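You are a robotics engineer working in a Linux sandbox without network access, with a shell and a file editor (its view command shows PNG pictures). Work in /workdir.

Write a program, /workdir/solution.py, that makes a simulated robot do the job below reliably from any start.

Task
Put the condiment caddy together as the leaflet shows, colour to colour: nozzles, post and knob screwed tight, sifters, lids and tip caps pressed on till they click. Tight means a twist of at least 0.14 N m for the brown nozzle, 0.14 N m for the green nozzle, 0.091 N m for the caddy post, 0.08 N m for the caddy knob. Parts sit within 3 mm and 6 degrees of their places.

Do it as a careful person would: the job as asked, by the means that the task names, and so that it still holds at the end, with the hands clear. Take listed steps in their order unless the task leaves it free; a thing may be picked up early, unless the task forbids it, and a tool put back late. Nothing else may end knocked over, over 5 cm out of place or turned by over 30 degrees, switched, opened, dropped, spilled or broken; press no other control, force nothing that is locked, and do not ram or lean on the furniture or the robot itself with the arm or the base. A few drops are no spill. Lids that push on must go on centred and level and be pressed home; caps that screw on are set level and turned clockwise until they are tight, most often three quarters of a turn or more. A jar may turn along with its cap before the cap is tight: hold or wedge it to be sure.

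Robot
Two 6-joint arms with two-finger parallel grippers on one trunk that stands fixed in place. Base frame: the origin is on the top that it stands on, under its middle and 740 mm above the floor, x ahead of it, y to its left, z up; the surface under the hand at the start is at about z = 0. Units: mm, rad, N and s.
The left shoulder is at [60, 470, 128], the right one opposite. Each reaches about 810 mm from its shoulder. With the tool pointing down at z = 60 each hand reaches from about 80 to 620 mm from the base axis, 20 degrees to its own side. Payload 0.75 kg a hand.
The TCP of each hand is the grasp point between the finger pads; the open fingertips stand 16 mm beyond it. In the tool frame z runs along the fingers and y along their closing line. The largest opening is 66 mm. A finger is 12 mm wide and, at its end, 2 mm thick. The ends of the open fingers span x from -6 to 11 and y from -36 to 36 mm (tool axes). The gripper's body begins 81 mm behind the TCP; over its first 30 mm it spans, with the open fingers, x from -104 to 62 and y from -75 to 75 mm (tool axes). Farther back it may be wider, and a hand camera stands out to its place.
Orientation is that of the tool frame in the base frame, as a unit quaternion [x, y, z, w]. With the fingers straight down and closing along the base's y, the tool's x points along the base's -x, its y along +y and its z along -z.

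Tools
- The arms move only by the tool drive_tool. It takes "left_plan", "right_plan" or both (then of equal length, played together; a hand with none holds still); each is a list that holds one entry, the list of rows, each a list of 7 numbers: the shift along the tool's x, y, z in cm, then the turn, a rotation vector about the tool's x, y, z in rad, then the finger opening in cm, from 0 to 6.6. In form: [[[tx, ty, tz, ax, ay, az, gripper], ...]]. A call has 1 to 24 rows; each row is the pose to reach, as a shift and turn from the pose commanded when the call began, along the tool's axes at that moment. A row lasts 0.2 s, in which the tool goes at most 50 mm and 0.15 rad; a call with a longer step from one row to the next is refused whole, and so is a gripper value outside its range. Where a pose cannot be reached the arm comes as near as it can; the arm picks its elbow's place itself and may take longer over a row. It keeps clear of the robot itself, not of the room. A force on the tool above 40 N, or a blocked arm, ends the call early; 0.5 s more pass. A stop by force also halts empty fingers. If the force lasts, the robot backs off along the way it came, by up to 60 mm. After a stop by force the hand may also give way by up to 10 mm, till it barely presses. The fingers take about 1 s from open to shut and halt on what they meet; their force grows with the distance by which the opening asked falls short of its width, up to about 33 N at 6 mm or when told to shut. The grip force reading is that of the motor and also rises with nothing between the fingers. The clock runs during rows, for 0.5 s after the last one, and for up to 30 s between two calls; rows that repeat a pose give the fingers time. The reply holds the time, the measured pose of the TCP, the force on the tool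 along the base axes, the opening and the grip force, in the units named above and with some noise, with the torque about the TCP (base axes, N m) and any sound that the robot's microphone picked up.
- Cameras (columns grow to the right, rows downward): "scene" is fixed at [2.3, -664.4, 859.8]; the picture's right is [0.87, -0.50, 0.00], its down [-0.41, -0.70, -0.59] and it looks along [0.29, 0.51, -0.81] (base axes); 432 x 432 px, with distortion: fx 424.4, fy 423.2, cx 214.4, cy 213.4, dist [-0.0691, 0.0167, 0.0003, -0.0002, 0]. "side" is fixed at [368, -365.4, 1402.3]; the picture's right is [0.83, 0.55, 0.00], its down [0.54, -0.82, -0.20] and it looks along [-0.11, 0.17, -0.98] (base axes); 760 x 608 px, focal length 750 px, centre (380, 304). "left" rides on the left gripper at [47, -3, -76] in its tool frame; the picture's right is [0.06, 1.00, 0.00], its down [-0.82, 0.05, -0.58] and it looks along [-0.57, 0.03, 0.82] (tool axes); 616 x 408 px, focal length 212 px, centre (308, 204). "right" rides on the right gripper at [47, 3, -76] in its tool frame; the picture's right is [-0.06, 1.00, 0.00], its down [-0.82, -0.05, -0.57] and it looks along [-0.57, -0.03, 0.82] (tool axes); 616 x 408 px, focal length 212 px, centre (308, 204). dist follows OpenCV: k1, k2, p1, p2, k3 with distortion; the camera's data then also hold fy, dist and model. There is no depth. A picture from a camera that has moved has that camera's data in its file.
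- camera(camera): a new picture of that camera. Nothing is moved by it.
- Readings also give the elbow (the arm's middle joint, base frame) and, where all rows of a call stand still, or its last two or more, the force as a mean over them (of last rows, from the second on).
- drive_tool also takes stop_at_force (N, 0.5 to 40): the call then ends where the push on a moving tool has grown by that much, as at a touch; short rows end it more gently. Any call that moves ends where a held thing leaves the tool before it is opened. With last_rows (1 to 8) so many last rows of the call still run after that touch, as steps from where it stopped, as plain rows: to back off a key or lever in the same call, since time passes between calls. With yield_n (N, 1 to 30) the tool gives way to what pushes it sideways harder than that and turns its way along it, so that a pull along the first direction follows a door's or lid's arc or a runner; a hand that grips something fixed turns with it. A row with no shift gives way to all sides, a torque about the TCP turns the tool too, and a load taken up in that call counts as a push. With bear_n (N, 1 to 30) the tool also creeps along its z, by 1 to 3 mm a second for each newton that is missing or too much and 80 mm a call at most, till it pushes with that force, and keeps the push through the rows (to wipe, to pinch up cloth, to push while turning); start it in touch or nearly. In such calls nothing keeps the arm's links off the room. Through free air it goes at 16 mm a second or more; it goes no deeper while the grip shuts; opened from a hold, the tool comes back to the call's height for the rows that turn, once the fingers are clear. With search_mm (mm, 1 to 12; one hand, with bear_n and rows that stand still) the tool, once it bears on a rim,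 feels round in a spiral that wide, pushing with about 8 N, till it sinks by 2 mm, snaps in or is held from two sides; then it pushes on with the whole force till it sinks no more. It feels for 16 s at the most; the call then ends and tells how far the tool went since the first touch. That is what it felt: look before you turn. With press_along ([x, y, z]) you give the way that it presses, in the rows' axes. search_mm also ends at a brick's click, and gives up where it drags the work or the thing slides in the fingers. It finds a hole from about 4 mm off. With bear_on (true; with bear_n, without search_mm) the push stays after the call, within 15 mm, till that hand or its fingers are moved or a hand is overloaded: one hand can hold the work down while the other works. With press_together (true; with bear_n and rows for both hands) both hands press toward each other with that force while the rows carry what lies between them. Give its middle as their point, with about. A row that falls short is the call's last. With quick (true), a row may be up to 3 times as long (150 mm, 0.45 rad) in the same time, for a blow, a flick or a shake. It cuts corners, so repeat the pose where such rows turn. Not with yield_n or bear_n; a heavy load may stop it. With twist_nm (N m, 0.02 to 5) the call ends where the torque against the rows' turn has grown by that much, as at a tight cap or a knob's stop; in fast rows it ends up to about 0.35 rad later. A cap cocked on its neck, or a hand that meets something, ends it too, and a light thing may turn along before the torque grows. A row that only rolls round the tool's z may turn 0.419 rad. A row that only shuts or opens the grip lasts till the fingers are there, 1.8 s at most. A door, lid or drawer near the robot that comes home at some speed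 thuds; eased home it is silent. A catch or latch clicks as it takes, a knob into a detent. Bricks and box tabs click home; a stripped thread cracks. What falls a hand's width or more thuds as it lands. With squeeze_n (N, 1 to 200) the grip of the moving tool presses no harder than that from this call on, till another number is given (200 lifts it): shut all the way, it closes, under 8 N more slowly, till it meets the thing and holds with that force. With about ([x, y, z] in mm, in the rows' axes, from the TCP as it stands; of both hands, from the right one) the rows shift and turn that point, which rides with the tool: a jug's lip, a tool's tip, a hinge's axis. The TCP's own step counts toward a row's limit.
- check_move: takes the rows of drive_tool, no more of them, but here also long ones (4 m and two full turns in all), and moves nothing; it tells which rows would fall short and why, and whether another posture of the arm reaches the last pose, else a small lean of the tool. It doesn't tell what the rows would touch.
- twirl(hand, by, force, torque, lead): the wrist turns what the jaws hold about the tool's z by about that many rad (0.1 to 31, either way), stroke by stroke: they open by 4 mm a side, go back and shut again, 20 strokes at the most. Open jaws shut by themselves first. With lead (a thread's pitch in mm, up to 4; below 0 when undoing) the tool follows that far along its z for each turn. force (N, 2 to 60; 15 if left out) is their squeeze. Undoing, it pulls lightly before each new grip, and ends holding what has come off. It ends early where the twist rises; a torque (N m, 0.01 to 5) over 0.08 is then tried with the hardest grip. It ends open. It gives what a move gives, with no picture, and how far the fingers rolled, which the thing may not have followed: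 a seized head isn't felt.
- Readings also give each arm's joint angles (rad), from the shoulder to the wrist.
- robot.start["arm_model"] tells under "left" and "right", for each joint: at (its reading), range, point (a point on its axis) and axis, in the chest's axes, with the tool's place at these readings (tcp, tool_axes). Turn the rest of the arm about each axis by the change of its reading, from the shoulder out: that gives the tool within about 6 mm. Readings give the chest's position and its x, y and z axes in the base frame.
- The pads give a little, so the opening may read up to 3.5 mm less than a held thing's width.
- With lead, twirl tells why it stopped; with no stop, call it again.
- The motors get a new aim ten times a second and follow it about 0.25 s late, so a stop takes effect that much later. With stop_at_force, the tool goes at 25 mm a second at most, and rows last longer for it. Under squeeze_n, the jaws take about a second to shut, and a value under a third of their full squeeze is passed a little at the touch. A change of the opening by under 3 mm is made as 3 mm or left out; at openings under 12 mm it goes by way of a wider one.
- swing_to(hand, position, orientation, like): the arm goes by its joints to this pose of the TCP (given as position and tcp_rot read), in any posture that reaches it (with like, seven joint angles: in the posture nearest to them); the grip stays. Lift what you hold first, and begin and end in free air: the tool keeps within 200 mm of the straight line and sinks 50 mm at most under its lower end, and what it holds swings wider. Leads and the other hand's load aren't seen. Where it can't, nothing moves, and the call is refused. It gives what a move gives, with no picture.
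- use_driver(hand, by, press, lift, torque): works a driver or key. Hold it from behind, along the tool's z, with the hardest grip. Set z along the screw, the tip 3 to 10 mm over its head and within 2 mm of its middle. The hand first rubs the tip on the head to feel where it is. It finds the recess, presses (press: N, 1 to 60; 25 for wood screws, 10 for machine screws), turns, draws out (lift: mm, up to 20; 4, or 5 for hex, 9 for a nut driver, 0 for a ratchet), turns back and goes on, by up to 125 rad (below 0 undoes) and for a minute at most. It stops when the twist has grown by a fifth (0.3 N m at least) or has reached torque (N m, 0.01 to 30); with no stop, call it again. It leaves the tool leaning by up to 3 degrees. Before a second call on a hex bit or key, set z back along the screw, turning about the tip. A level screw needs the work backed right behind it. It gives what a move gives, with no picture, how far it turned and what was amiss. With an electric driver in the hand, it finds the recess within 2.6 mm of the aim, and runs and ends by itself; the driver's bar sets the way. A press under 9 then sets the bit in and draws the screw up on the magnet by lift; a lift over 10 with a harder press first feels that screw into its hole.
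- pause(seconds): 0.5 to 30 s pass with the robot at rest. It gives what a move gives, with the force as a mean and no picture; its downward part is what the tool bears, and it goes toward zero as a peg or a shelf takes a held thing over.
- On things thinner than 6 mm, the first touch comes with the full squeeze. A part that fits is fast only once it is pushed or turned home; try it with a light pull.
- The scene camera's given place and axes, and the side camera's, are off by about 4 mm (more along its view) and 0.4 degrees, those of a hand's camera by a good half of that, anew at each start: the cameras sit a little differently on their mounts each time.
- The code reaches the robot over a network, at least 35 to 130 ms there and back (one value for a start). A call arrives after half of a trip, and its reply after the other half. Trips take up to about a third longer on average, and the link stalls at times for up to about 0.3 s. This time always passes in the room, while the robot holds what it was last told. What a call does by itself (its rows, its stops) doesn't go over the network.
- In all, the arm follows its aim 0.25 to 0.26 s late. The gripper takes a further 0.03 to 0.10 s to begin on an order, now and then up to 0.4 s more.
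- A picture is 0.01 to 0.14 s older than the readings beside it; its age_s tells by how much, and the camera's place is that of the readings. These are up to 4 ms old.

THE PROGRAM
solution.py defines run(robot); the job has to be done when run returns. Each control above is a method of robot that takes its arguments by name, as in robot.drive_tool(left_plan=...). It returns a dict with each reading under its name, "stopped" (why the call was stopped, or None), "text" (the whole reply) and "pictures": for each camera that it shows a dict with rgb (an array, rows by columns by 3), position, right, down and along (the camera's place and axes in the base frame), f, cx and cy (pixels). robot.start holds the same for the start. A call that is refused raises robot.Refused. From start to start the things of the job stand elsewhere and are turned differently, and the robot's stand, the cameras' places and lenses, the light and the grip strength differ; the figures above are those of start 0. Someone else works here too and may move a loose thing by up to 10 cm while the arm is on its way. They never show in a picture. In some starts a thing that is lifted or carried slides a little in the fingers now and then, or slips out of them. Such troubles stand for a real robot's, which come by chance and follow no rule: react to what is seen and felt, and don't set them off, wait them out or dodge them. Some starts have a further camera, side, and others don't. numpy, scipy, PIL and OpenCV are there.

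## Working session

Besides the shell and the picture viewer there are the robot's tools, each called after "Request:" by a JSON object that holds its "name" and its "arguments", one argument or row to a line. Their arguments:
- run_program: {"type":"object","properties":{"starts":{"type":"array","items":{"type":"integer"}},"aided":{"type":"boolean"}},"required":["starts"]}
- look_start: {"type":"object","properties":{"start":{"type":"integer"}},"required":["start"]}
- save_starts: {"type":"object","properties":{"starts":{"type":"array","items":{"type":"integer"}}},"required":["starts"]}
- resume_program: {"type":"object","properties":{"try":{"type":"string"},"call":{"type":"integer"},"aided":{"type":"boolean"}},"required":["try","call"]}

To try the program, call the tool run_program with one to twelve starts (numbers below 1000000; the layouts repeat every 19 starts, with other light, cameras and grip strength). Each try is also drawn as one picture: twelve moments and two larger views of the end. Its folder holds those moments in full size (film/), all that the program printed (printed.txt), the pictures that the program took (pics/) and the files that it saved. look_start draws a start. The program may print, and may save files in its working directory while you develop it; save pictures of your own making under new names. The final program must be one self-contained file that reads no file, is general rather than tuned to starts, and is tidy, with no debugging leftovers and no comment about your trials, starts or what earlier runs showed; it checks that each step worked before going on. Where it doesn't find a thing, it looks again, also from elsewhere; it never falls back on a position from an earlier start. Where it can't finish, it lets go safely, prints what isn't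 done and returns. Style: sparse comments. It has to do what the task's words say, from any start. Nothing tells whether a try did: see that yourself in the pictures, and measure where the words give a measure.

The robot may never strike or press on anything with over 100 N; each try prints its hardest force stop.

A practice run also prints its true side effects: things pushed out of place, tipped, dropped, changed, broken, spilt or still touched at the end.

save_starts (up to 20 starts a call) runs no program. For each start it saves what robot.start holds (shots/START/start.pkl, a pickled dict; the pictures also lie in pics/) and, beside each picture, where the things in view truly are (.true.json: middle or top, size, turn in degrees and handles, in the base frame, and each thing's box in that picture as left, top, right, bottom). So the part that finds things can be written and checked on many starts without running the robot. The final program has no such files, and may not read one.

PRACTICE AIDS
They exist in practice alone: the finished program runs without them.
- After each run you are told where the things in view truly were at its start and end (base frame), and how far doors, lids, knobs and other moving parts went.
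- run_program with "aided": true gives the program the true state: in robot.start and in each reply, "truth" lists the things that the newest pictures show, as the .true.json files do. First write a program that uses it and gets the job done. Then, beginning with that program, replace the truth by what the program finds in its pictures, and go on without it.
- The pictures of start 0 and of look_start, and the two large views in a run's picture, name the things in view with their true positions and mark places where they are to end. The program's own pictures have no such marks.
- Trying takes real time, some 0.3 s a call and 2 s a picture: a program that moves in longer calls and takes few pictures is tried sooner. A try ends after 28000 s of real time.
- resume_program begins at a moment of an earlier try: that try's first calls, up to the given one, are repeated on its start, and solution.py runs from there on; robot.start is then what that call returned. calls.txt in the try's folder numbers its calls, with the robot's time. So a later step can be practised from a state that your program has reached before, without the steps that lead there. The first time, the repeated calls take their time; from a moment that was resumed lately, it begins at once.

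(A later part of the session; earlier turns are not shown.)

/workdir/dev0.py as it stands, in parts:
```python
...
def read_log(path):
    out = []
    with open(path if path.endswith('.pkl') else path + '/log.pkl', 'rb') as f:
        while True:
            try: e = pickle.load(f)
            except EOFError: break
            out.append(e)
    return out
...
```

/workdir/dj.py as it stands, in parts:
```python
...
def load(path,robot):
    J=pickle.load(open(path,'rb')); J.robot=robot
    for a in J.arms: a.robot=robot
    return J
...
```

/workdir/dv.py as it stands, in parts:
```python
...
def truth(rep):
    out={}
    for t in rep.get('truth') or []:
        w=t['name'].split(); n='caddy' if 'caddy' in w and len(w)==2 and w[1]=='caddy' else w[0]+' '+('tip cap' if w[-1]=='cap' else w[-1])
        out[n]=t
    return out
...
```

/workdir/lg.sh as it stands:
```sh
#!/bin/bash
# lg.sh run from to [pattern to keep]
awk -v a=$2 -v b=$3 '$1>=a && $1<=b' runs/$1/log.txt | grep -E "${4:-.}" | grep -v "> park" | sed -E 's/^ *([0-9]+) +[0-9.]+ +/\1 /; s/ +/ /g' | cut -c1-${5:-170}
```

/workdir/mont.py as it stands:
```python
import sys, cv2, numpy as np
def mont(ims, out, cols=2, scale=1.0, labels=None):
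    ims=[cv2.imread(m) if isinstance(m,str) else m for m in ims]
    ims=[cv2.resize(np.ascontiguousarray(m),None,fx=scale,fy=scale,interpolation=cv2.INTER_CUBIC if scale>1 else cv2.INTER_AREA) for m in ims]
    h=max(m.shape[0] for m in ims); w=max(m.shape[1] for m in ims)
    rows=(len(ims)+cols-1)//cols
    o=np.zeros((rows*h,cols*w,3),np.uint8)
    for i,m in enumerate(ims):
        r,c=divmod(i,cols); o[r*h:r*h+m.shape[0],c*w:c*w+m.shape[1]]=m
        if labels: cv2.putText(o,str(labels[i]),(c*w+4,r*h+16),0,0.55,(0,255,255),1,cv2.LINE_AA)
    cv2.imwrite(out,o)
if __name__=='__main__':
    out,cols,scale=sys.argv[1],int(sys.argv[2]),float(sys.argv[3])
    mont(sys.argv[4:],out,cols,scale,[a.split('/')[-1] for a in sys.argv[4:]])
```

```bash
cd /workdir; cat > t23.py <<'E'
from dv import *
import pickle
np.set_printoptions(suppress=True,precision=1,linewidth=200,formatter={'float':lambda x:f'{x:5.1f}'})
M=pickle.load(open('moves.pkl','rb'))
S=[x for x in M if abs(x['a']-x['a0']).max()<1e-5 and abs(x['F'][2])<3 and x['w']<2]
print(len(S),np.array([x['q']-x['q0'] for x in S]).std(0)*1000)
S=[x for x in M if abs(x['a']-x['a0'])[:5].max()<1e-4 and abs(x['a']-x['a0'])[5]>1 and abs(x['F'][2])<3 and x['w']<2]
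print(len(S),np.array([x['q']-x['q0'] for x in S]).std(0)*1000)
# one-row corrections: joints that were not commanded, and those that were
S=[x for x in M if x['rows']==1 and abs(x['F'][2])<3 and 1e-4<abs(x['a']-x['a0']).max()<0.05]
da=np.array([x['a']-x['a0'] for x in S])*1000; dq=np.array([x['q']-x['q0'] for x in S])*1000
for j in range(6):
    k=abs(da[:,j])<0.3; print(j,k.sum(),'idle sd',dq[k,j].std().round(1),end=' | ')
    c=np.linalg.lstsq(np.c_[da,dq[:,:3]*(j>2)],dq[:,j],rcond=None)[0]; print(c.round(2).tolist(),(dq[:,j]-np.c_[da,dq[:,:3]*(j>2)]@c).std().round(1))
for x in M:
    if x['run']=='023_start0' and 1076<=x['n']<=1112 and abs(x['F'][2])<3.5: print(x['n'],x['rows'],'da',(x['a']-x['a0'])[:5]*1000,'dq',(x['q']-x['q0'])[:5]*1000,'res',(x['a']-x['q'])[:5]*1000)
E
OMP_NUM_THREADS=1 python t23.py
```

```text
221 [  0.4   1.2   2.7   2.9   3.6   2.7]
29 [  0.4   5.8  10.3   2.1   6.5 1420.2]
0 709 idle sd 1.0 | [0.12, -0.0, 0.0, 0.02, -0.02, 0.01, 0.0, 0.0, 0.0] 1.7
1 408 idle sd 2.0 | [0.01, 0.11, -0.04, -0.05, -0.05, -0.01, 0.0, 0.0, 0.0] 3.2
2 361 idle sd 2.8 | [-0.02, 0.01, 0.2, 0.04, -0.39, 0.02, 0.0, 0.0, 0.0] 4.5
3 699 idle sd 2.0 | [0.05, 0.01, 0.01, 0.76, 0.03, -0.03, -0.63, -0.06, -0.0] 2.6
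4 481 idle sd 3.6 | [-0.01, -0.03, 0.08, -0.04, 0.77, 0.02, 0.07, 0.12, -0.59] 2.8
5 1114 idle sd 2.6 | [-0.06, -0.01, -0.02, -0.11, -0.05, 0.43, 0.73, 0.03, 0.0] 3.3
1076 2 da [  0.0   0.0   0.0   0.0   0.0] dq [ -0.5  -0.1  -0.4   4.0   1.9] res [  0.4  -6.6  -1.2  -5.5  -0.4]
1077 14 da [ -0.0   0.0  -0.0   0.0  -0.0] dq [  0.0  -0.4  -0.3  -2.5   0.2] res [  0.4  -6.2  -0.9  -3.0  -0.5]
1079 1 da [  0.0  -0.0   9.8  -5.4  -2.6] dq [ -0.4   0.7   1.5  -6.5  -3.5] res [  0.7  -6.9   7.4  -1.9   0.3]
1080 1 da [  4.7 -12.5   0.5  -0.0   0.0] dq [  1.0  -2.6   3.3  -0.8  -3.5] res [  4.4 -16.8   4.6  -1.1   3.8]
1081 1 da [  0.0   0.0   0.0   2.7  -0.0] dq [  1.0  -1.2   1.7   2.0   5.1] res [  3.4 -15.6   3.0  -0.3  -1.3]
1082 1 da [  0.0  21.5 -16.8   0.0   0.0] dq [ -0.4   0.4  -3.2   0.0  -1.2] res [  3.9   5.5 -10.6  -0.4  -0.1]
1083 1 da [  0.0   0.3   0.0  -0.0  -0.3] dq [  0.1   0.2  -0.2   0.0  -0.9] res [  3.8   5.6 -10.4  -0.4   0.4]
1084 2 da [  0.0   0.0   0.0   0.0   0.0] dq [ -1.8   2.4  -3.3   1.4   2.0] res [  5.6   3.2  -7.1  -1.8  -1.5]
1085 3 da [ -5.3  -0.3  13.9  -0.7   3.7] dq [  0.0   0.2  -0.4  -0.3   1.0] res [  0.3   2.6   7.3  -2.2   1.2]
1089 2 da [  1.0 -13.0 -11.3   1.5  -2.4] dq [ -0.3  -0.5   0.2   0.9   0.4] res [  0.2  -6.0  -1.9  -2.3   1.3]
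1090 2 da [  0.0   0.0   0.0   0.0   0.0] dq [ -0.1   0.6  -1.0  -2.0   0.6] res [  0.3  -6.6  -0.9  -0.3   0.7]
1091 14 da [  0.0   0.0   0.0   0.0  -0.0] dq [  0.4  -0.2  -0.6   1.4  -4.6] res [ -0.1  -6.4  -0.3  -1.7   5.3]
1093 1 da [  0.0   0.0  11.0  -3.3   0.0] dq [ -0.6  -0.1   0.7  -5.5   5.7] res [  0.5  -6.3  10.0   0.5  -0.4]
1094 1 da [  4.4 -13.1   0.7   2.9  -3.8] dq [  0.5  -0.5   4.1   7.0  -4.3] res [  4.3 -18.9   6.7  -3.6   0.1]
1095 1 da [  0.0  -0.7   0.0  -3.0  -0.5] dq [  0.3  -1.8   2.0  -0.9  -3.7] res [  4.0 -17.8   4.7  -5.6   3.3]
1096 1 da [ -0.0   0.0 -17.1  -0.5   4.0] dq [ -0.6  -0.9  -4.1  -1.4   7.0] res [  4.6 -16.9  -8.3  -4.8   0.3]
1097 1 da [  0.0   0.0  17.6  -0.4  -4.0] dq [  0.8  -0.5   6.9  -1.7 -11.0] res [  3.8 -16.3   2.5  -3.5   7.3]
1098 2 da [  0.0   0.0   0.0   0.0   0.0] dq [  1.3  -0.5   0.5  -1.7   4.0] res [  2.5 -15.8   2.0  -1.8   3.4]
1102 16 da [  0.0   0.0   0.0   0.0  -0.0] dq [  0.7   0.8   0.9  -1.9  -0.1] res [ -0.1   1.6   5.6  -1.5   4.1]
1103 1 da [  0.0   0.0   0.0   0.0   0.0] dq [ -0.5   0.3  -0.1   0.9  -0.2] res [  0.4   1.3   5.6  -2.3   4.3]
1104 2 da [ -0.6  -8.2  -7.3  -0.1  -1.6] dq [  0.2  -0.5   0.4  -0.9  -0.0] res [ -0.4  -6.4  -2.1  -1.6   2.6]
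1105 2 da [  0.0   0.0   0.0   0.0   0.0] dq [ -0.3   1.1  -1.7  -0.9   3.2] res [ -0.0  -7.5  -0.4  -0.7  -0.5]
1106 14 da [  0.0   0.0   0.0  -0.0   0.0] dq [ -0.2  -0.3   0.0   2.8  -3.9] res [  0.2  -7.2  -0.4  -3.5   3.3]
1108 1 da [ -5.3  13.4 -12.0   0.0   1.9] dq [ -2.6  -0.6   0.6   0.2  -0.7] res [ -2.5   6.8 -13.0  -3.7   5.9]
1109 1 da [  8.7   0.5  -0.7   0.0   0.4] dq [  0.2   5.1  -8.9  -0.5  10.2] res [  6.1   2.2  -4.8  -3.2  -3.9]
1110 1 da [  0.4 -22.8  17.2  -0.0  -3.2] dq [  1.2  -1.3   4.7  -0.6  -7.1] res [  5.3 -19.3   7.7  -2.6   0.1]
1111 1 da [ -0.0  -0.0   0.0   3.8   0.0] dq [  2.7  -1.5   1.9   0.1  -0.3] res [  2.6 -17.8   5.7   1.1   0.4]
1112 1 da [ -8.2  22.2 -16.1   0.6   0.0] dq [ -2.5  -0.2   0.3   3.8  -1.9] res [ -3.1   4.6 -10.7  -2.1   2.3]
```

```bash
cd /workdir; cat > t23.py <<'E'
from dv import *
import pickle
np.set_printoptions(suppress=True,precision=1,linewidth=200,formatter={'float':lambda x:f'{x:5.1f}'})
M=pickle.load(open('moves.pkl','rb'))
for run in ('023_start0','023_start15'):
  m=[x for x in M if x['run']==run and x['s']=='right']
  k=[i for i,x in enumerate(m) if x['stop']]; print(run,[m[i]['n'] for i in k])
  for x in m[k[0]-2:k[0]+16]: print(x['n'],x['rows'],x['stop'],'dq',(x['q']-x['q0'])[:5]*1000,'res',(x['a']-x['q'])*1000,x['F'])
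  break
print([l for l in read_log('runs/023_start0')[1122][2]['text'].split('\n') if 'stopped' in l])
E
OMP_NUM_THREADS=1 python t23.py; grep -h "stopped" runs/023_start5/log.txt | cut -c1-500; grep -B8 -A3 "stopped in" runs/023_start5/log.txt | cut -c1-150 | head -40
```

```text
023_start0 [1122]
1120 3 False dq [ -0.4  -0.1   0.1   0.9  -0.2] res [  1.5   1.9   8.0  -4.0   0.9  11.3] [-0.3, -0.6, 4.2]
1121 3 False dq [  0.0   0.0   0.0   0.0   0.0] res [  1.5   4.7  10.6  -4.1   0.9  11.3] [0.9, 0.2, 6.8]
1122 23 True dq [  2.2   0.1   0.3  -0.8  -0.6] res [  0.5  -0.3   0.5  -1.1  -0.5   1.9] [0.7, 0.8, 2.6]
1123 3 False dq [ -0.2  -0.0   0.3   0.5  -0.6] res [  0.7   9.0   8.9  -1.7   0.1   3.5] [0.4, 0.7, 7.4]
1124 2 False dq [  0.0   0.0  -0.0   0.3   0.4] res [  0.7   9.0   8.9  -2.0  -0.3  23.0] [-0.1, -0.3, 2.3]
1125 1 False dq [ -0.1  -0.0   0.0   0.1  -0.0] res [  0.7   9.0   8.9  -2.2  -0.3  21.6] [0.4, 0.0, 2.5]
1126 2 False dq [  0.4   0.5  -0.7  -0.7   0.1] res [  0.3   8.5   9.6  -1.4  -0.4  31.3] [1.4, 1.1, 6.5]
1127 1 False dq [ -0.3  -0.4   0.9   0.5  -0.4] res [  0.6   8.9   8.7  -1.9  -0.0  25.5] [-0.8, -0.4, 2.4]
1128 2 False dq [ -1.0  -0.0  -0.2   1.7   0.0] res [  1.0  -1.1   2.1  -1.7  -2.2   7.7] [0.1, 0.5, 2.9]
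1129 2 False dq [ -0.6  -0.3   0.6  -0.2  -5.1] res [  1.6  -0.8   1.5  -1.5   2.8  12.0] [1.3, 2.3, 1.4]
1130 9 False dq [  1.0 -14.5 -295.0  -2.7 310.2] res [  0.2   8.3 -12.1   1.1   5.6  12.5] [-2.1, -3.8, -3.0]
1132 1 False dq [  0.1  14.2 -97.5  -0.2  86.5] res [ -0.1   8.8 -12.5  -3.6   1.7   4.6] [-2.9, -3.0, -3.1]
1134 2 False dq [  0.4   0.2  -1.5  -3.2   1.9] res [ -0.1  -4.7   0.7   1.4  -1.9  13.0] [1.0, 1.6, 1.6]
1135 2 False dq [ -0.4   0.1  -0.1   4.2   0.4] res [  0.3  -4.8   0.7  -2.8  -2.3  13.3] [0.6, 0.0, 0.1]
1136 4 False dq [ -0.2  45.8 -193.9   1.1 146.6] res [  0.4   6.5  -6.8  -3.8   1.4  14.5] [-3.5, -3.8, -3.0]
1137 3 False dq [-40.9  23.5 127.9  -4.9 -149.2] res [ -2.6   4.0  16.0  -2.6  -9.5   7.5] [0.2, 1.4, 1.2]
1139 11 False dq [ 62.5  23.5 -31.7  -2.0   2.7] res [  3.3   7.2 -10.2  -0.1   2.5   1.7] [-3.3, -2.9, -2.8]
1141 21 False dq [-74.6 -145.7 220.1   1.1 -75.3] res [ -1.7 -11.7   3.5  -1.8   2.8  22.6] [4.3, 3.4, 2.0]
['stopped in row 12 (right hand): the torque grew by the amount asked; the commanded pose is now the measured one']
1128 1330.7     r 2 [357.  -21.8 146. ] tilt [-0.2 -0.6] q6 -0.58 F [-0.7  0.5  3.6] T -0.08 w 10.3  stops so far: 1, the hardest at 40 N stopped in row 2 (right hand): the force on the tool passed its limit at 40 N (the readings are from after the stop); the commanded pose is now the measured one
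1254 1466.6   r 3 [354.6 -22.4 146. ] tilt [-0.8 -0.8] q6 0.11 F [ 2.7  3.7 36.2] T -0.02 w 10.3  stops so far: 2, the hardest at 40 N stopped in row 3 (right hand): the force on the tool passed its limit at 40 N (the readings are from after the stop); the commanded pose is now the measured one
1120 1323.0     r 2 [357.4 -20.3 145.4] tilt [-0.2 -0.3] q6 -1.32 F [ 2.1  2.3 36.1] T 0.27 w 10.3 
1121 1323.8     r 1 [357.4 -20.3 145.4] tilt [-0.1 -0.3] q6 -1.31 F [ 1.7  2.2 36.8] T 0.08 w 10.3 
1122 1324.9     r 2 [357.6 -20.6 145.5] tilt [-0.1 -0.3] q6 -1.12 F [ 1.6  2.8 34.7] T 0.24 w 10.3 
1123 1325.7     r 1 [357.6 -20.7 145.4] tilt [-0.1 -0.3] q6 -1.11 F [ 1.5  2.3 36.2] T 0.07 w 10.3 
1124 1326.8     r 2 [357.2 -21.6 145.6] tilt [-0.1 -0.6] q6 -0.92 F [-1.9 -1.7 32.2] T 0.29 w 10.3 
1125 1327.6     r 1 [357.1 -21.7 145.6] tilt [-0.1 -0.6] q6 -0.91 F [-0.8 -1.  33.8] T 0.09 w 10.3 
1126 1328.6     r 2 [357.  -21.9 145.6] tilt [-0.1 -0.6] q6 -0.72 F [-0.9 -1.1 33.6] T 0.29 w 10.3 
1127 1329.5     r 1 [357.  -21.9 145.5] tilt [-0.2 -0.7] q6 -0.71 F [ 1.2  1.4 35.6] T 0.06 w 10.3 
1128 1330.7     r 2 [357.  -21.8 146. ] tilt [-0.2 -0.6] q6 -0.58 F [-0.7  0.5  3.6] T -0.08 w 10.3  stops so far: 1, the hardest at 40 N stopped in r
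1129 1331.5     r 1 [357.  -21.8 146.1] tilt [-0.2 -0.6] q6 -0.59 F [-0.4 -0.2  1.6] T -0.05 w 10.3  stops so far: 1, the hardest at 40 N
1130 1332.5     r 2 [357.5 -21.1 146.1] tilt [ 0.  -0.3] q6 -0.40 F [3.2 5.2 4.9] T 0.12 w 10.3  stops so far: 1, the hardest at 40 N
1131 1333.4     r 1 [357.6 -21.1 146.1] tilt [ 0.  -0.3] q6 -0.40 F [3.2 4.4 5.1] T 0.1 w 10.3  stops so far: 1, the hardest at 40 N
--
1247 1458.3     r 2 [355.3 -21.6 145.6] tilt [-0.8 -1.1] q6 0.09 F [ 1.3  1.6 33.4] T 0.3 w 10.3  stops so far: 1, the hardest at 40 N
1248 1459.1     r 1 [355.4 -21.6 145.5] tilt [-0.8 -1.1] q6 0.10 F [-0.2 -0.9 31.6] T 0.08 w 10.3  stops so far: 1, the hardest at 40 N
1248 1459.1   = tighten False
1249 1460.4   r 3 [355.3 -21.7 145.6] tilt [-0.9 -1.2] q6 0.11 F [ 0.8  0.8 21.6] T 0.01 w 10.3  stops so far: 1, the hardest at 40 N
1250 1461.6   r 3 [354.9 -22.1 145.4] tilt [-0.8 -1.1] q6 0.11 F [ 0.4  0.3 22. ] T 0.04 w 10.3  stops so far: 1, the hardest at 40 N
1251 1462.9   r 3 [354.9 -22.1 145.4] tilt [-0.8 -1.1] q6 0.11 F [-0.5 -0.9 23.4] T 0.06 w 10.3  stops so far: 1, the hardest at 40 N
1252 1464.1   r 3 [354.6 -22.5 145.4] tilt [-0.6 -0.9] q6 0.11 F [ 1.6  3.1 27.9] T -0.01 w 10.3  stops so far: 1, the hardest at 40 N
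1253 1465.4   r 3 [354.3 -22.7 145.5] tilt [-0.7 -1.1] q6 0.11 F [-1.2 -1.7 28.4] T 0.01 w 10.3  stops so far: 1, the hardest at 40 N
1254 1466.6   r 3 [354.6 -22.4 146. ] tilt [-0.8 -0.8] q6 0.11 F [ 2.7  3.7 36.2] T -0.02 w 10.3  stops so far: 2, the hardest at 40 N stopped in row 
1254 1466.6   > tighten right 0.14 0.20 8
1255 1467.6     r 2 [354.8 -22.  146.2] tilt [-0.6 -0.7] q6 0.30 F [-2.4 -3.1 -1.9] T 0.02 w 10.3  stops so far: 2, the hardest at 40 N
1256 1468.5     r 1 [354.8 -22.1 146.2] tilt [-0.6 -0.7] q6 0.30 F [-1.2 -2.1 -1.7] T 0.05 w 10.3  stops so far: 2, the hardest at 40 N
```

```bash
cd /workdir; cat > t24.py <<'E'
from dv import *
import re
for run,a,b in (('023_start5',864,1075),('023_start0',850,917),('023_start15',850,912)):
    L=read_log('runs/'+run); out=[]
    for n in range(a,b):
        T=truth(L[n][2])
        if 'brown nozzle' in T and 'brown cruet' in T:
            c,z=T['brown cruet'],T['brown nozzle']; k=[k for k in c if 'turn' in k or 'yaw' in k][0]
            out.append(f"{n}:{c[k]:.0f}/{(z[k]-c[k])%360:.0f}/z{z['centre'][2]:.1f}")
    print(run,*out)
E
python t24.py; for r in 0 15 7 5; do echo start $r; awk '/> tighten/{on=1; printf "\n%s %s: ",$1,$6; next} /= tighten/{on=0} on && $4==2 {for(i=1;i<=NF;i++) if($i=="T") printf "%s ",$(i+1)}' runs/023_start$r/log.txt | head -9; echo; done
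```

```text
023_start5 864:-53/83/z138.0 865:-53/83/z138.0 866:-53/83/z139.0 867:-52/82/z139.0 868:-52/82/z139.0 869:-52/83/z138.0 870:-52/83/z138.0 871:-52/83/z138.0 872:-52/83/z138.0 873:-52/83/z138.0 874:-52/82/z139.0 875:-52/83/z138.0 876:-52/83/z138.0 877:-53/284/z136.0 878:-53/132/z134.0 879:-53/132/z135.0 880:-53/132/z134.0 881:-53/132/z134.0 882:-53/132/z134.0 883:-53/132/z134.0 884:-53/132/z134.0 885:-53/132/z134.0 886:-53/131/z135.0 887:-53/131/z135.0 888:-54/132/z134.0 889:-54/132/z134.0 890:-55/332/z133.0 891:-55/332/z133.0 892:-55/332/z133.0 893:-127/284/z132.0 894:-127/284/z135.0 895:-128/284/z134.0 896:-127/284/z132.0 897:-127/284/z132.0 898:-127/284/z132.0 899:-127/284/z132.0 900:-127/284/z132.0 901:-127/284/z132.0 902:-127/284/z132.0 903:-127/284/z132.0 904:-127/284/z132.0 905:-127/284/z132.0 906:-127/284/z132.0 907:-127/284/z132.0 908:-127/284/z132.0 909:-128/285/z132.0 910:-128/285/z132.0 911:-129/284/z132.0 912:-129/284/z132.0 913:-129/284/z132.0 914:-129/284/z132.0 915:-129/284/z132.0 916:-130/275/z132.0 917:-130/274/z132.0 918:-136/269/z132.0 919:-137/270/z132.0 920:-144/266/z132.0 921:-144/266/z132.0 922:-151/262/z132.0 923:-152/263/z131.0 924:-163/263/z132.0 925:-163/263/z132.0 926:-174/263/z132.0 927:-174/262/z132.0 928:175/263/z132.0 929:174/263/z131.0 930:164/262/z132.0 931:163/263/z132.0 932:163/263/z132.0 933:163/263/z132.0 934:163/263/z132.0 935:153/262/z132.0 936:152/263/z132.0 937:141/263/z132.0 938:141/263/z132.0 939:130/263/z132.0 940:130/262/z132.0 941:119/263/z132.0 942:118/263/z132.0 943:108/262/z132.0 944:107/263/z132.0 945:97/262/z132.0 946:96/263/z132.0 947:85/262/z132.0 948:84/263/z132.0 949:74/262/z132.0 950:73/263/z132.0 951:73/263/z132.0 952:73/263/z132.0 953:73/263/z132.0 954:73/263/z132.0 955:73/263/z132.0 956:73/263/z132.0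 957:73/263/z132.0 958:73/263/z132.0 959:73/263/z132.0 960:73/263/z132.0 961:73/263/z132.0 962:73/263/z132.0 963:73/263/z132.0 964:73/263/z132.0 965:73/263/z132.0 966:73/263/z132.0 967:73/263/z131.0 968:63/262/z132.0 969:62/263/z131.0 970:52/263/z132.0 971:51/263/z132.0 972:41/262/z132.0 973:40/263/z132.0 974:29/263/z132.0 975:29/263/z132.0 976:18/263/z132.0 977:18/262/z132.0 978:7/262/z132.0 979:6/263/z132.0 980:-5/263/z132.0 981:-5/263/z132.0 982:-16/263/z132.0 983:-17/263/z132.0 984:-17/263/z132.0 985:-17/263/z132.0 986:-17/263/z132.0 987:-17/263/z132.0 988:-17/263/z132.0 989:-27/262/z132.0 990:-28/263/z132.0 991:-38/262/z132.0 992:-39/263/z132.0 993:-50/263/z132.0 994:-50/263/z132.0 995:-61/263/z132.0 996:-61/262/z132.0 997:-72/262/z132.0 998:-73/263/z132.0 999:-84/263/z132.0 1000:-84/262/z132.0 1001:-95/263/z132.0 1002:-96/263/z132.0 1003:-107/263/z132.0 1004:-107/263/z132.0 1005:-107/263/z132.0 1006:-107/262/z132.0 1007:-107/262/z132.0 1008:-107/262/z132.0 1009:-107/262/z132.0 1010:-107/262/z132.0 1011:-107/262/z132.0 1012:-107/262/z132.0 1013:-107/262/z132.0 1014:-107/262/z132.0 1015:-107/262/z132.0 1016:-107/262/z132.0 1017:-107/262/z132.0 1018:-107/262/z132.0 1019:-107/262/z132.0 1020:-107/263/z132.0 1021:-107/263/z132.0 1022:-107/262/z132.0 1023:-107/262/z132.0 1024:-107/262/z132.0 1025:-107/262/z132.0 1026:-107/262/z132.0 1027:-107/262/z131.0 1028:-118/263/z132.0 1029:-118/263/z131.0 1030:-129/263/z132.0 1031:-129/262/z131.0 1032:-140/262/z132.0 1033:-141/263/z131.0 1034:-152/263/z132.0 1035:-152/263/z131.0 1036:-163/263/z132.0 1037:-163/262/z131.0 1038:-174/263/z132.0 1039:-175/263/z131.0 1040:175/262/z131.0 1041:174/263/z131.0 1042:163/263/z131.0 1043:163/262/z131.0 1044:162/263/z132.0 1045:162/263/z132.0 1046:162/263/z132.0 1047:162/263/z132.0 1048:162/263/z132.0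 1049:162/263/z132.0 1050:162/263/z131.0 1051:162/263/z132.0 1052:152/263/z132.0 1053:151/263/z132.0 1054:141/262/z132.0 1055:140/263/z132.0 1056:129/263/z132.0 1057:129/263/z131.0 1058:118/263/z132.0 1059:118/262/z131.0 1060:107/263/z132.0 1061:106/263/z131.0 1062:95/263/z132.0 1063:95/262/z131.0 1064:84/263/z132.0 1065:83/263/z131.0 1066:73/262/z131.0 1067:72/263/z131.0 1068:72/263/z132.0 1069:72/263/z132.0 1070:72/263/z132.0 1071:72/263/z132.0 1072:72/263/z132.0 1073:72/263/z132.0 1074:72/263/z132.0
023_start0 850:-54/339/z148.0 851:-54/339/z148.0 852:-54/339/z148.0 853:-54/339/z147.0 854:-54/339/z146.0 855:-54/339/z147.0 856:-54/339/z143.0 857:-54/339/z140.0 858:-54/339/z140.0 859:-54/339/z138.0 860:-54/339/z138.0 861:-54/339/z138.0 862:-54/339/z138.0 863:-122/247/z137.0 864:-122/246/z137.0 865:-122/246/z137.0 866:-124/97/z135.0 867:-124/96/z135.0 868:-124/96/z135.0 869:-124/96/z135.0 870:-124/96/z135.0 871:-124/96/z135.0 872:-124/96/z135.0 873:-124/96/z135.0 874:-124/96/z135.0 875:-124/96/z135.0 876:-124/96/z135.0 877:-125/297/z133.0 878:-125/297/z133.0 879:-130/182/z132.0 880:-130/182/z132.0 881:-130/182/z132.0 882:-130/182/z132.0 883:-130/182/z132.0 884:-130/182/z132.0 885:-130/182/z132.0 886:-130/182/z132.0 887:-130/182/z132.0 888:-130/182/z132.0 889:-130/182/z132.0 890:-130/182/z132.0 891:-130/182/z132.0 892:-131/183/z132.0 893:-130/182/z132.0 894:-130/182/z132.0 895:-130/182/z132.0 896:-130/182/z132.0 897:-130/182/z132.0 898:-131/172/z132.0 899:-131/172/z132.0 900:-133/163/z132.0 901:-133/163/z132.0 902:-139/158/z132.0 903:-140/159/z132.0 904:-150/158/z132.0 905:-151/159/z132.0 906:-162/158/z132.0 907:-162/158/z132.0 908:-173/158/z132.0 909:-174/159/z132.0 910:175/158/z132.0 911:174/159/z132.0 912:164/158/z132.0 913:164/158/z132.0 914:163/159/z132.0 915:164/158/z132.0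 916:164/158/z132.0
023_start15 850:-55/143/z146.0 851:-55/143/z143.0 852:-55/144/z140.0 853:-55/144/z140.0 854:-55/144/z138.0 855:-55/143/z138.0 856:-55/143/z138.0 857:-55/143/z138.0 858:-60/348/z136.0 859:-60/348/z136.0 860:-157/299/z136.0 861:-157/299/z136.0 862:-157/299/z136.0 863:-157/299/z136.0 864:-157/299/z136.0 865:-157/299/z136.0 866:-157/299/z136.0 867:-157/299/z136.0 868:-157/299/z136.0 869:-157/299/z135.0 870:-157/299/z135.0 871:-159/141/z134.0 872:-159/141/z134.0 873:-159/141/z134.0 874:-161/18/z133.0 875:-161/18/z133.0 876:-161/18/z132.0 877:-161/18/z132.0 878:-161/18/z132.0 879:-161/18/z132.0 880:-161/18/z132.0 881:-161/18/z132.0 882:-161/18/z132.0 883:-161/18/z132.0 884:-161/18/z132.0 885:-161/18/z132.0 886:-161/18/z132.0 887:-161/18/z132.0 888:-161/18/z132.0 889:-161/18/z132.0 890:-161/18/z132.0 891:-161/18/z132.0 892:-161/18/z132.0 893:-161/18/z132.0 894:-161/18/z132.0 895:-161/18/z132.0 896:-161/18/z132.0 897:-161/7/z132.0 898:-161/7/z132.0 899:-161/355/z132.0 900:-161/355/z132.0 901:-161/344/z132.0 902:-161/344/z132.0 903:-163/335/z132.0 904:-163/335/z132.0 905:-164/325/z132.0 906:-165/325/z132.0 907:-173/323/z132.0 908:-173/323/z132.0 909:-173/323/z132.0 910:-173/323/z132.0 911:-173/323/z132.0
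start 0

815 0.14: 0.18 0.25 0.31 0.26 0.3 0.29 0.26 0.27 
897 0.14: 0.26 0.32 0.27 0.34 0.31 0.34 0.29 0.33 
1123 0.09: 0.22 0.29 
start 15

814 0.14: 0.15 0.25 0.33 0.33 0.38 0.35 0.36 
896 0.14: 0.1 0.16 0.17 0.27 0.34 0.37 
2176 0.09: 0.23 0.19 
start 7

792 0.14: 0.21 0.3 0.31 0.33 0.34 0.32 0.33 0.34 
start 5

711 0.14: 0.23 0.27 0.28 0.28 0.28 0.26 0.27 0.23 
731 0.14: 0.28 0.25 0.26 0.26 0.28 0.26 0.28 0.24 
769 0.14: 0.33 0.22 0.26 0.26 0.3 0.31 0.35 0.26 
915 0.14: 0.24 0.24 0.26 0.27 0.29 0.29 0.27 0.35 
934 0.14: 0.26 0.26 0.29 0.31 0.29 0.34 0.28 0.27 
967 0.14: 0.11 0.26 0.25 0.16 0.24 0.21 0.26 0.32 
988 0.14: 0.26 0.3 0.27 0.29 0.28 0.35 0.26 0.3 
1027 0.14: 0.27 0.26 0.25 0.25 0.25 0.27 0.25 0.28 
```

```bash
cd /workdir; ./lg.sh 023_start5 1528 1625 '' 400 | sed -E "s/LOOK.*('green tip cap': [0-9.]+).*/LOOK \1/; s/LOOK \{.*/LOOK -/" | grep -E "=|>|LOOK|heard|TROU" | cut -c1-150 | head -50
```

```text
1528 > lower left ..
1531 = lower 18.57
1536 > lower left ..
1539 = lower 18.77
1544 > lower left ..
1547 = lower 18.75
1552 > lower left ..
1555 = lower 18.55
1558 > lower left ..
1559 = lower 22.72
1564 > lower left ..
1567 = lower 18.48
1568 > lower left ..
1571 = lower 18.66
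1576 > lower left ..
1579 = lower 18.86
1584 > lower left ..
1587 = lower 18.67
1592 > lower left ..
1595 = lower 18.80
1600 > lower left ..
1603 = lower 18.48
1608 > lower left ..
1615 = lower 0.28
1615 > click left green tip cap
1616 l 3 [370.1 39.9 149.6] tilt [ 0.1 -0.7] q6 -0.96 F [ 3. -5. 10.3] T 0.01 w 17.8 heard: snap stops so far: 2, the hardest at 40 N
1618 > withdraw left green tip cap
1620 LOOK 'green tip cap': 0.14
1622 LOOK 'green tip cap': 0.23
1622 > recover
1625 === install green tip cap
1625 > search green tip cap
```

```bash
cd /workdir && wc -l src/*.py dev.py && cat src/a_base.py
```

```text
  247 src/a_base.py
  307 src/b_vision.py
  201 src/c_arm.py
  205 src/d_find.py
  109 src/e_plan.py
  365 src/f_bench.py
  307 src/g_job.py
   96 dev.py
 1837 total
"""Puts the condiment caddy together as its leaflet shows.

Units are mm, rad and N. The hand cameras track every thing by its outline; one Kalman
filter holds the things' poses together with the errors of the arms' readings.
"""
from collections import namedtuple
from contextlib import suppress
from functools import partial
from itertools import product

import cv2
import numpy as np
from scipy.spatial.transform import Rotation

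EYE = np.eye(3)
UP = EYE[2]
DOWN = np.diag([-1.0, 1.0, -1.0])
TURN = 2 * np.pi


class Trouble(Exception):
    """A step did not work out and may be tried again."""


def rot(w):
    return cv2.Rodrigues(np.asarray(w, float))[0]


def rotvec(R):
    return Rotation.from_matrix(R).as_rotvec()


def norm(v):
    return np.linalg.norm(v, axis=-1)


def unit(v):
    return v / (norm(v)[..., None] + 1e-12)


def heading(a):
    return np.stack([np.cos(a), np.sin(a), 0 * a], -1)


def between(a, b):
    """The smallest rotation that takes direction a to direction b."""
    axis = np.cross(a, b)
    return rot(unit(axis) * np.arctan2(norm(axis), a @ b))


def tool(yaw, lean=0.0):
    """Fingers down, turned by yaw and leaning about their closing line."""
    return rot(UP * yaw) @ rot([0, -lean, 0]) @ DOWN


# ---------------------------------------------------------------- the things

RINGS = ('red', 'brown', 'green', 'yellow', 'blue', 'grey')
RING_CENTRES = 60 * heading(np.arange(6) * TURN / 6)
DECK = 16.0
TRAY_HALF, TRAY_CORNER, TRAY_RIM, TRAY_FLOOR = np.array([118.0, 150.3]), 25.0, 11.1, 4.0

# Outlines as (radius, height), from the foot outward, up and inward.
PROFILES = {name: np.array(points, float) for name, points in {
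    'shaker': [(0, 0), (20.7, 0), (20.7, 57.7), (13.5, 57.7), (13.5, 67.6), (11, 68), (11, 20)],
    'cruet': [(0, 0), (20.7, 0), (20.7, 84), (12.3, 97), (12.3, 109.3), (9, 110), (9, 60)],
    'sifter': [(0, 0), (20.7, 0), (20.7, 1.5), (17.7, 1.5), (17.7, 13.6), (0, 13.6)],
    'lid': [(0, 0), (21, 0), (21, 16.6), (18.2, 20), (0, 20)],
    'nozzle': [(0, 0), (16.8, 0), (16.8, 14.4), (5.4, 14.4), (2.9, 35), (0, 35)],
    'tip cap': [(6, 15), (6, 0), (9.2, 0), (9.2, 21), (7.8, 25), (0, 25)],
    'post': [(0, 0), (7.5, 0), (7.5, 155), (3, 155), (3, 167), (0, 167)],
    'knob': [(0, 0), (11.1, 0), (17.8, 13.8), (17.8, 25.6), (11.1, 32.7), (0, 32.7)],
    'socket': [(12, 0), (12, 35), (9.5, 35), (9.5, 0)],
    'caddy': [(0, 0), (91.8, 0), (91.8, 15.6), (0, 15.6)],
    'stud': [(2.8, 15.6), (2.8, 28), (0, 28)],
    'ring': [(26, 15.6), (26, 32), (22.9, 32), (22.9, 15.6)],
}.items()}

# Ranges of hue (degrees), saturation and value against the trays' white.
COLOURS = {
    'red': ((-14, 13), (0.3, 2), (0.2, 2)),
    'brown': ((14, 31), (0.22, 2), (0.12, 0.76)),
    'wood': ((29, 41), (0.28, 2), (0.35, 2)),
    'yellow': ((42, 62), (0.4, 2), (0.35, 2)),
    'green': ((75, 160), (0.2, 2), (0.12, 2)),
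    'blue': ((200, 245), (0.2, 2), (0.15, 2)),
    'grey': ((-99, 399), (-1, 0.17), (0.25, 0.82)),
    'steel': ((-99, 399), (-1, 0.3), (0.2, 2)),
    'white': ((-99, 399), (-1, 0.15), (0.62, 2)),
}

# One finger's outline in the tool frame, its y counted from the pad's face.
FINGER = np.array([(16, 21.2, -24), (8.76, 0.06, 16.76), (-1.23, -0.17, 16.23), (-16.7, 4.25, -24)])


def likeness(rgb, colour):
    """How well white-balanced pixels match a colour, from 0 to 1."""
    hsv = cv2.cvtColor(np.ascontiguousarray(rgb, np.float32), cv2.COLOR_RGB2HSV)
    hsv[..., 0] = (hsv[..., 0] + 60) % 360 - 60
    if colour == 'grey':
        hsv[..., 2] -= 4 * np.clip(rgb[..., 2] - rgb[..., 0] - 0.01, 0, 0.05) * (hsv[..., 2] > 0.6)
    out = 1.0
    for i, ((lo, hi), soft) in enumerate(zip(COLOURS[colour], (4, 0.1, 0.14))):
        out = out * np.clip(0.5 + np.minimum(hsv[..., i] - lo, hi - hsv[..., i]) / soft, 0, 1)
    return out


def turned_edges(profile, eye, step):
    """Points on the edges of a solid of revolution that face an eye.

    Gives places, tangents, outward directions and whether the outline runs there.
    """
    r, z = profile.T
    sides = np.diff(profile, axis=0)
    normals = unit(sides[:, ::-1] * [1, -1])
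    out = []
    for j in np.flatnonzero(r[1:-1] > 0) + 1:
        count = int(np.clip(TURN * r[j] / step, 8, 70))
        e = heading(np.arange(count) * TURN / count)
        X = r[j] * e + z[j] * UP
        n1, n2 = (n[0] * e + n[1] * UP for n in normals[j - 1:j + 1])
        f1, f2 = (((eye - X) * n).sum(1) > 0 for n in (n1, n2))
        out.append([a[f1 | f2] for a in (X, np.cross(UP, e), unit(n1 + n2), f1 ^ f2)])
    for j in np.flatnonzero(sides[:, 1] > 0):
        cos = (r[j] + sides[j, 0] / sides[j, 1] * (eye[2] - z[j])) / (norm(eye[:2]) + 1e-9)
        count = min(int(sides[j, 1] / step), 24)
        if abs(cos) < 1 and count:
            t = (np.arange(count)[:, None] + 0.5) / count
            for sign in (-1, 1):
                e = heading(np.arctan2(eye[1], eye[0]) + sign * np.arccos(cos))
                along = sides[j, 0] * e + sides[j, 1] * UP
                out.append([r[j] * e + z[j] * UP + t * along, unit(along) + 0 * t, e + 0 * t, t[:, 0] > 0])
    return [np.concatenate(a) for a in zip(*out)]


def line_edges(corners, outward, step):
    """The same for straight edges."""
    out = []
    for (a, b), n in zip(corners, outward):
        count = max(int(norm(b - a) / step), 2)
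        t = (np.arange(count)[:, None] + 0.5) / count
        out.append([a + t * (b - a), unit(b - a) + 0 * t, n + 0 * t, t[:, 0] > 0])
    return [np.concatenate(a) for a in zip(*out)]


def cuts(profile, X, eye):
    """Which of the lines from points X to the eye cut a solid of revolution."""
    d = eye - X
    (r0, z0), (r1, z1) = profile[:-1].T[:, :, None], profile[1:].T[:, :, None]
    z1 = np.where(z1 == z0, z0 + 0.02, z1)
    slope = (r1 - r0) / (z1 - z0)
    u, v = r0 + slope * (X[:, 2] - z0), slope * d[:, 2]
    a = (d[:, :2] ** 2).sum(1) - v * v
    b = (X[:, :2] * d[:, :2]).sum(1) - u * v
    square = b * b - a * ((X[:, :2] ** 2).sum(1) - u * u)
    root = np.sqrt(np.maximum(square, 0))
    t = np.array([-b - root, -b + root]) / np.where(a == 0, 1e-9, a)
    h = X[:, 2] + t * d[:, 2]
    return ((square > 0) & (t > 0) & (t < 1) & ((h - z0) * (h - z1) <= 0)).any((0, 1))


class Thing:
    """A rigid thing; its pose is in the base frame, or in the tool frame while it is held."""

    def __init__(self, kind, colour, p=None, R=EYE):
        self.kind, self.colour, self.R = kind, colour, R
        self.p = None if p is None else np.array(p, float)
        self.name = f'{colour} {kind}' if colour in RINGS else kind
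        self.hand = self.slot = self.support = None
        self.seated = False
        self.pieces = [(PROFILES[kind], np.zeros(3), colour)] if kind in PROFILES else []
        self.radius, self.height = PROFILES[kind].max(0) if self.pieces else (norm(TRAY_HALF), TRAY_RIM)
        if kind == 'caddy':
            self.pieces.append((PROFILES['stud'], np.zeros(3), 'steel'))
            self.pieces += [(PROFILES['ring'], c, name) for c, name in zip(RING_CENTRES, RINGS)]
            self.height = 32.0
        self.extent = np.hypot(self.radius, self.height / 2)

    def pose(self):
        if self.hand is None:
            return self.p, self.R
        p, R = self.hand.pose()
        return p + R @ self.p, R @ self.R

    def middle(self):
        p, R = self.pose()
        return p + R[:, 2] * self.height / 2

    def edges(self, eye, step):
        """Edge points in the thing's own frame, each with its colour."""
        if self.kind == 'tray':
            ends = [(s * TRAY_HALF[i] * EYE[i] + TRAY_RIM * UP, (TRAY_HALF[1 - i] - TRAY_CORNER) * EYE[1 - i], s * EYE[i])
                    for i in (0, 1) for s in (-1, 1)]
            groups = [(line_edges([(m - h, m + h) for m, h, _ in ends], [e[2] for e in ends], 2 * step), 0, 'white')]
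        elif self.kind == 'fingers':
            fingers = self.hand.finger_outlines()
            groups = [(line_edges([f[i:i + 2] for f in fingers for i in range(3)],
                                  [n for s in (-1, 1) for n in (EYE[0], UP, -s * EYE[1])], step), 0, None)]
        else:
            groups = [(turned_edges(shape, eye - at, step), at, colour) for shape, at, colour in self.pieces]
        rows = [(X + at, T, N, outline, np.full(len(X), colour, object)) for (X, T, N, outline), at, colour in groups]
        return [np.concatenate(a) for a in zip(*rows)]

    def hides(self, X, eye, colours=None, pose=None):
        """Which points lie behind this thing, or behind a piece of it that has their colour."""
        p, R = pose or self.pose()
        line = unit(X - eye)
        offset = p + R[:, 2] * self.height / 2 - eye
        near = norm(offset - (line @ offset)[:, None] * line) < self.extent
        out = np.zeros(len(X), bool)
        for shape, at, colour in self.pieces:
            mine = near if colours is None else near & (colours == colour)
            if mine.any():
                out[mine] |= cuts(shape, (X[mine] - p) @ R - at, (eye - p) @ R - at)
        return out


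# ---------------------------------------------------------------- the arms' geometry

AXES = EYE[[2, 1, 1, 0, 1, 0]]
LINKS = np.array([(0, 0, 0), (59.55, 0, 300), (300, 0, 0), (0, 0, 0), (0, 0, 0), (199.7, 0, 0)])
FLANGE = np.array([(0, 0, 1.0), (0, 1, 0), (-1, 0, 0)])
RANGES = np.array([(-3.05, -1.815, 0.035, -3.05, -1.83, -3.05), (3.05, 1.22, 3.107, 3.05, 2.199, 3.05)])


def forward(q):
    """The tool's pose and the joints' axes and places, from the shoulder."""
    p, R, axes, places = np.zeros(3), EYE, [], []
    for axis, link, angle in zip(AXES, LINKS, q - np.eye(6)[2] * np.pi / 2):
        axes.append(R @ axis)
        places.append(p)
        R = R @ rot(axis * angle)
        p = p + R @ link
    return p, R @ FLANGE, np.array(axes), np.array(places)


def inverse(p, R):
    """Joint angles for a pose, with the elbow up; the arm is stretched if it is too far."""
    wrist = p - LINKS[5, 0] * R[:, 2]
    upper, lower, kink = norm(LINKS[1]), LINKS[2, 0], np.arctan2(LINKS[1, 0], LINKS[1, 2])
    bend = np.arccos(np.clip((wrist @ wrist - upper ** 2 - lower ** 2) / (2 * upper * lower), -1, 1))
    q1 = np.arctan2(wrist[1], wrist[0])
    q2 = np.arctan2(norm(wrist[:2]), wrist[2]) - np.arctan2(lower * np.sin(bend), upper + lower * np.cos(bend)) - kink
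    q3 = bend + kink
    W = (rot(UP * q1) @ rot([0, q2 + q3 - np.pi / 2, 0])).T @ R @ FLANGE.T
    return np.array([q1, q2, q3, np.arctan2(W[1, 0], -W[2, 0]), np.arccos(np.clip(W[0, 0], -1, 1)),
                     np.arctan2(W[0, 1], W[0, 2])])
```

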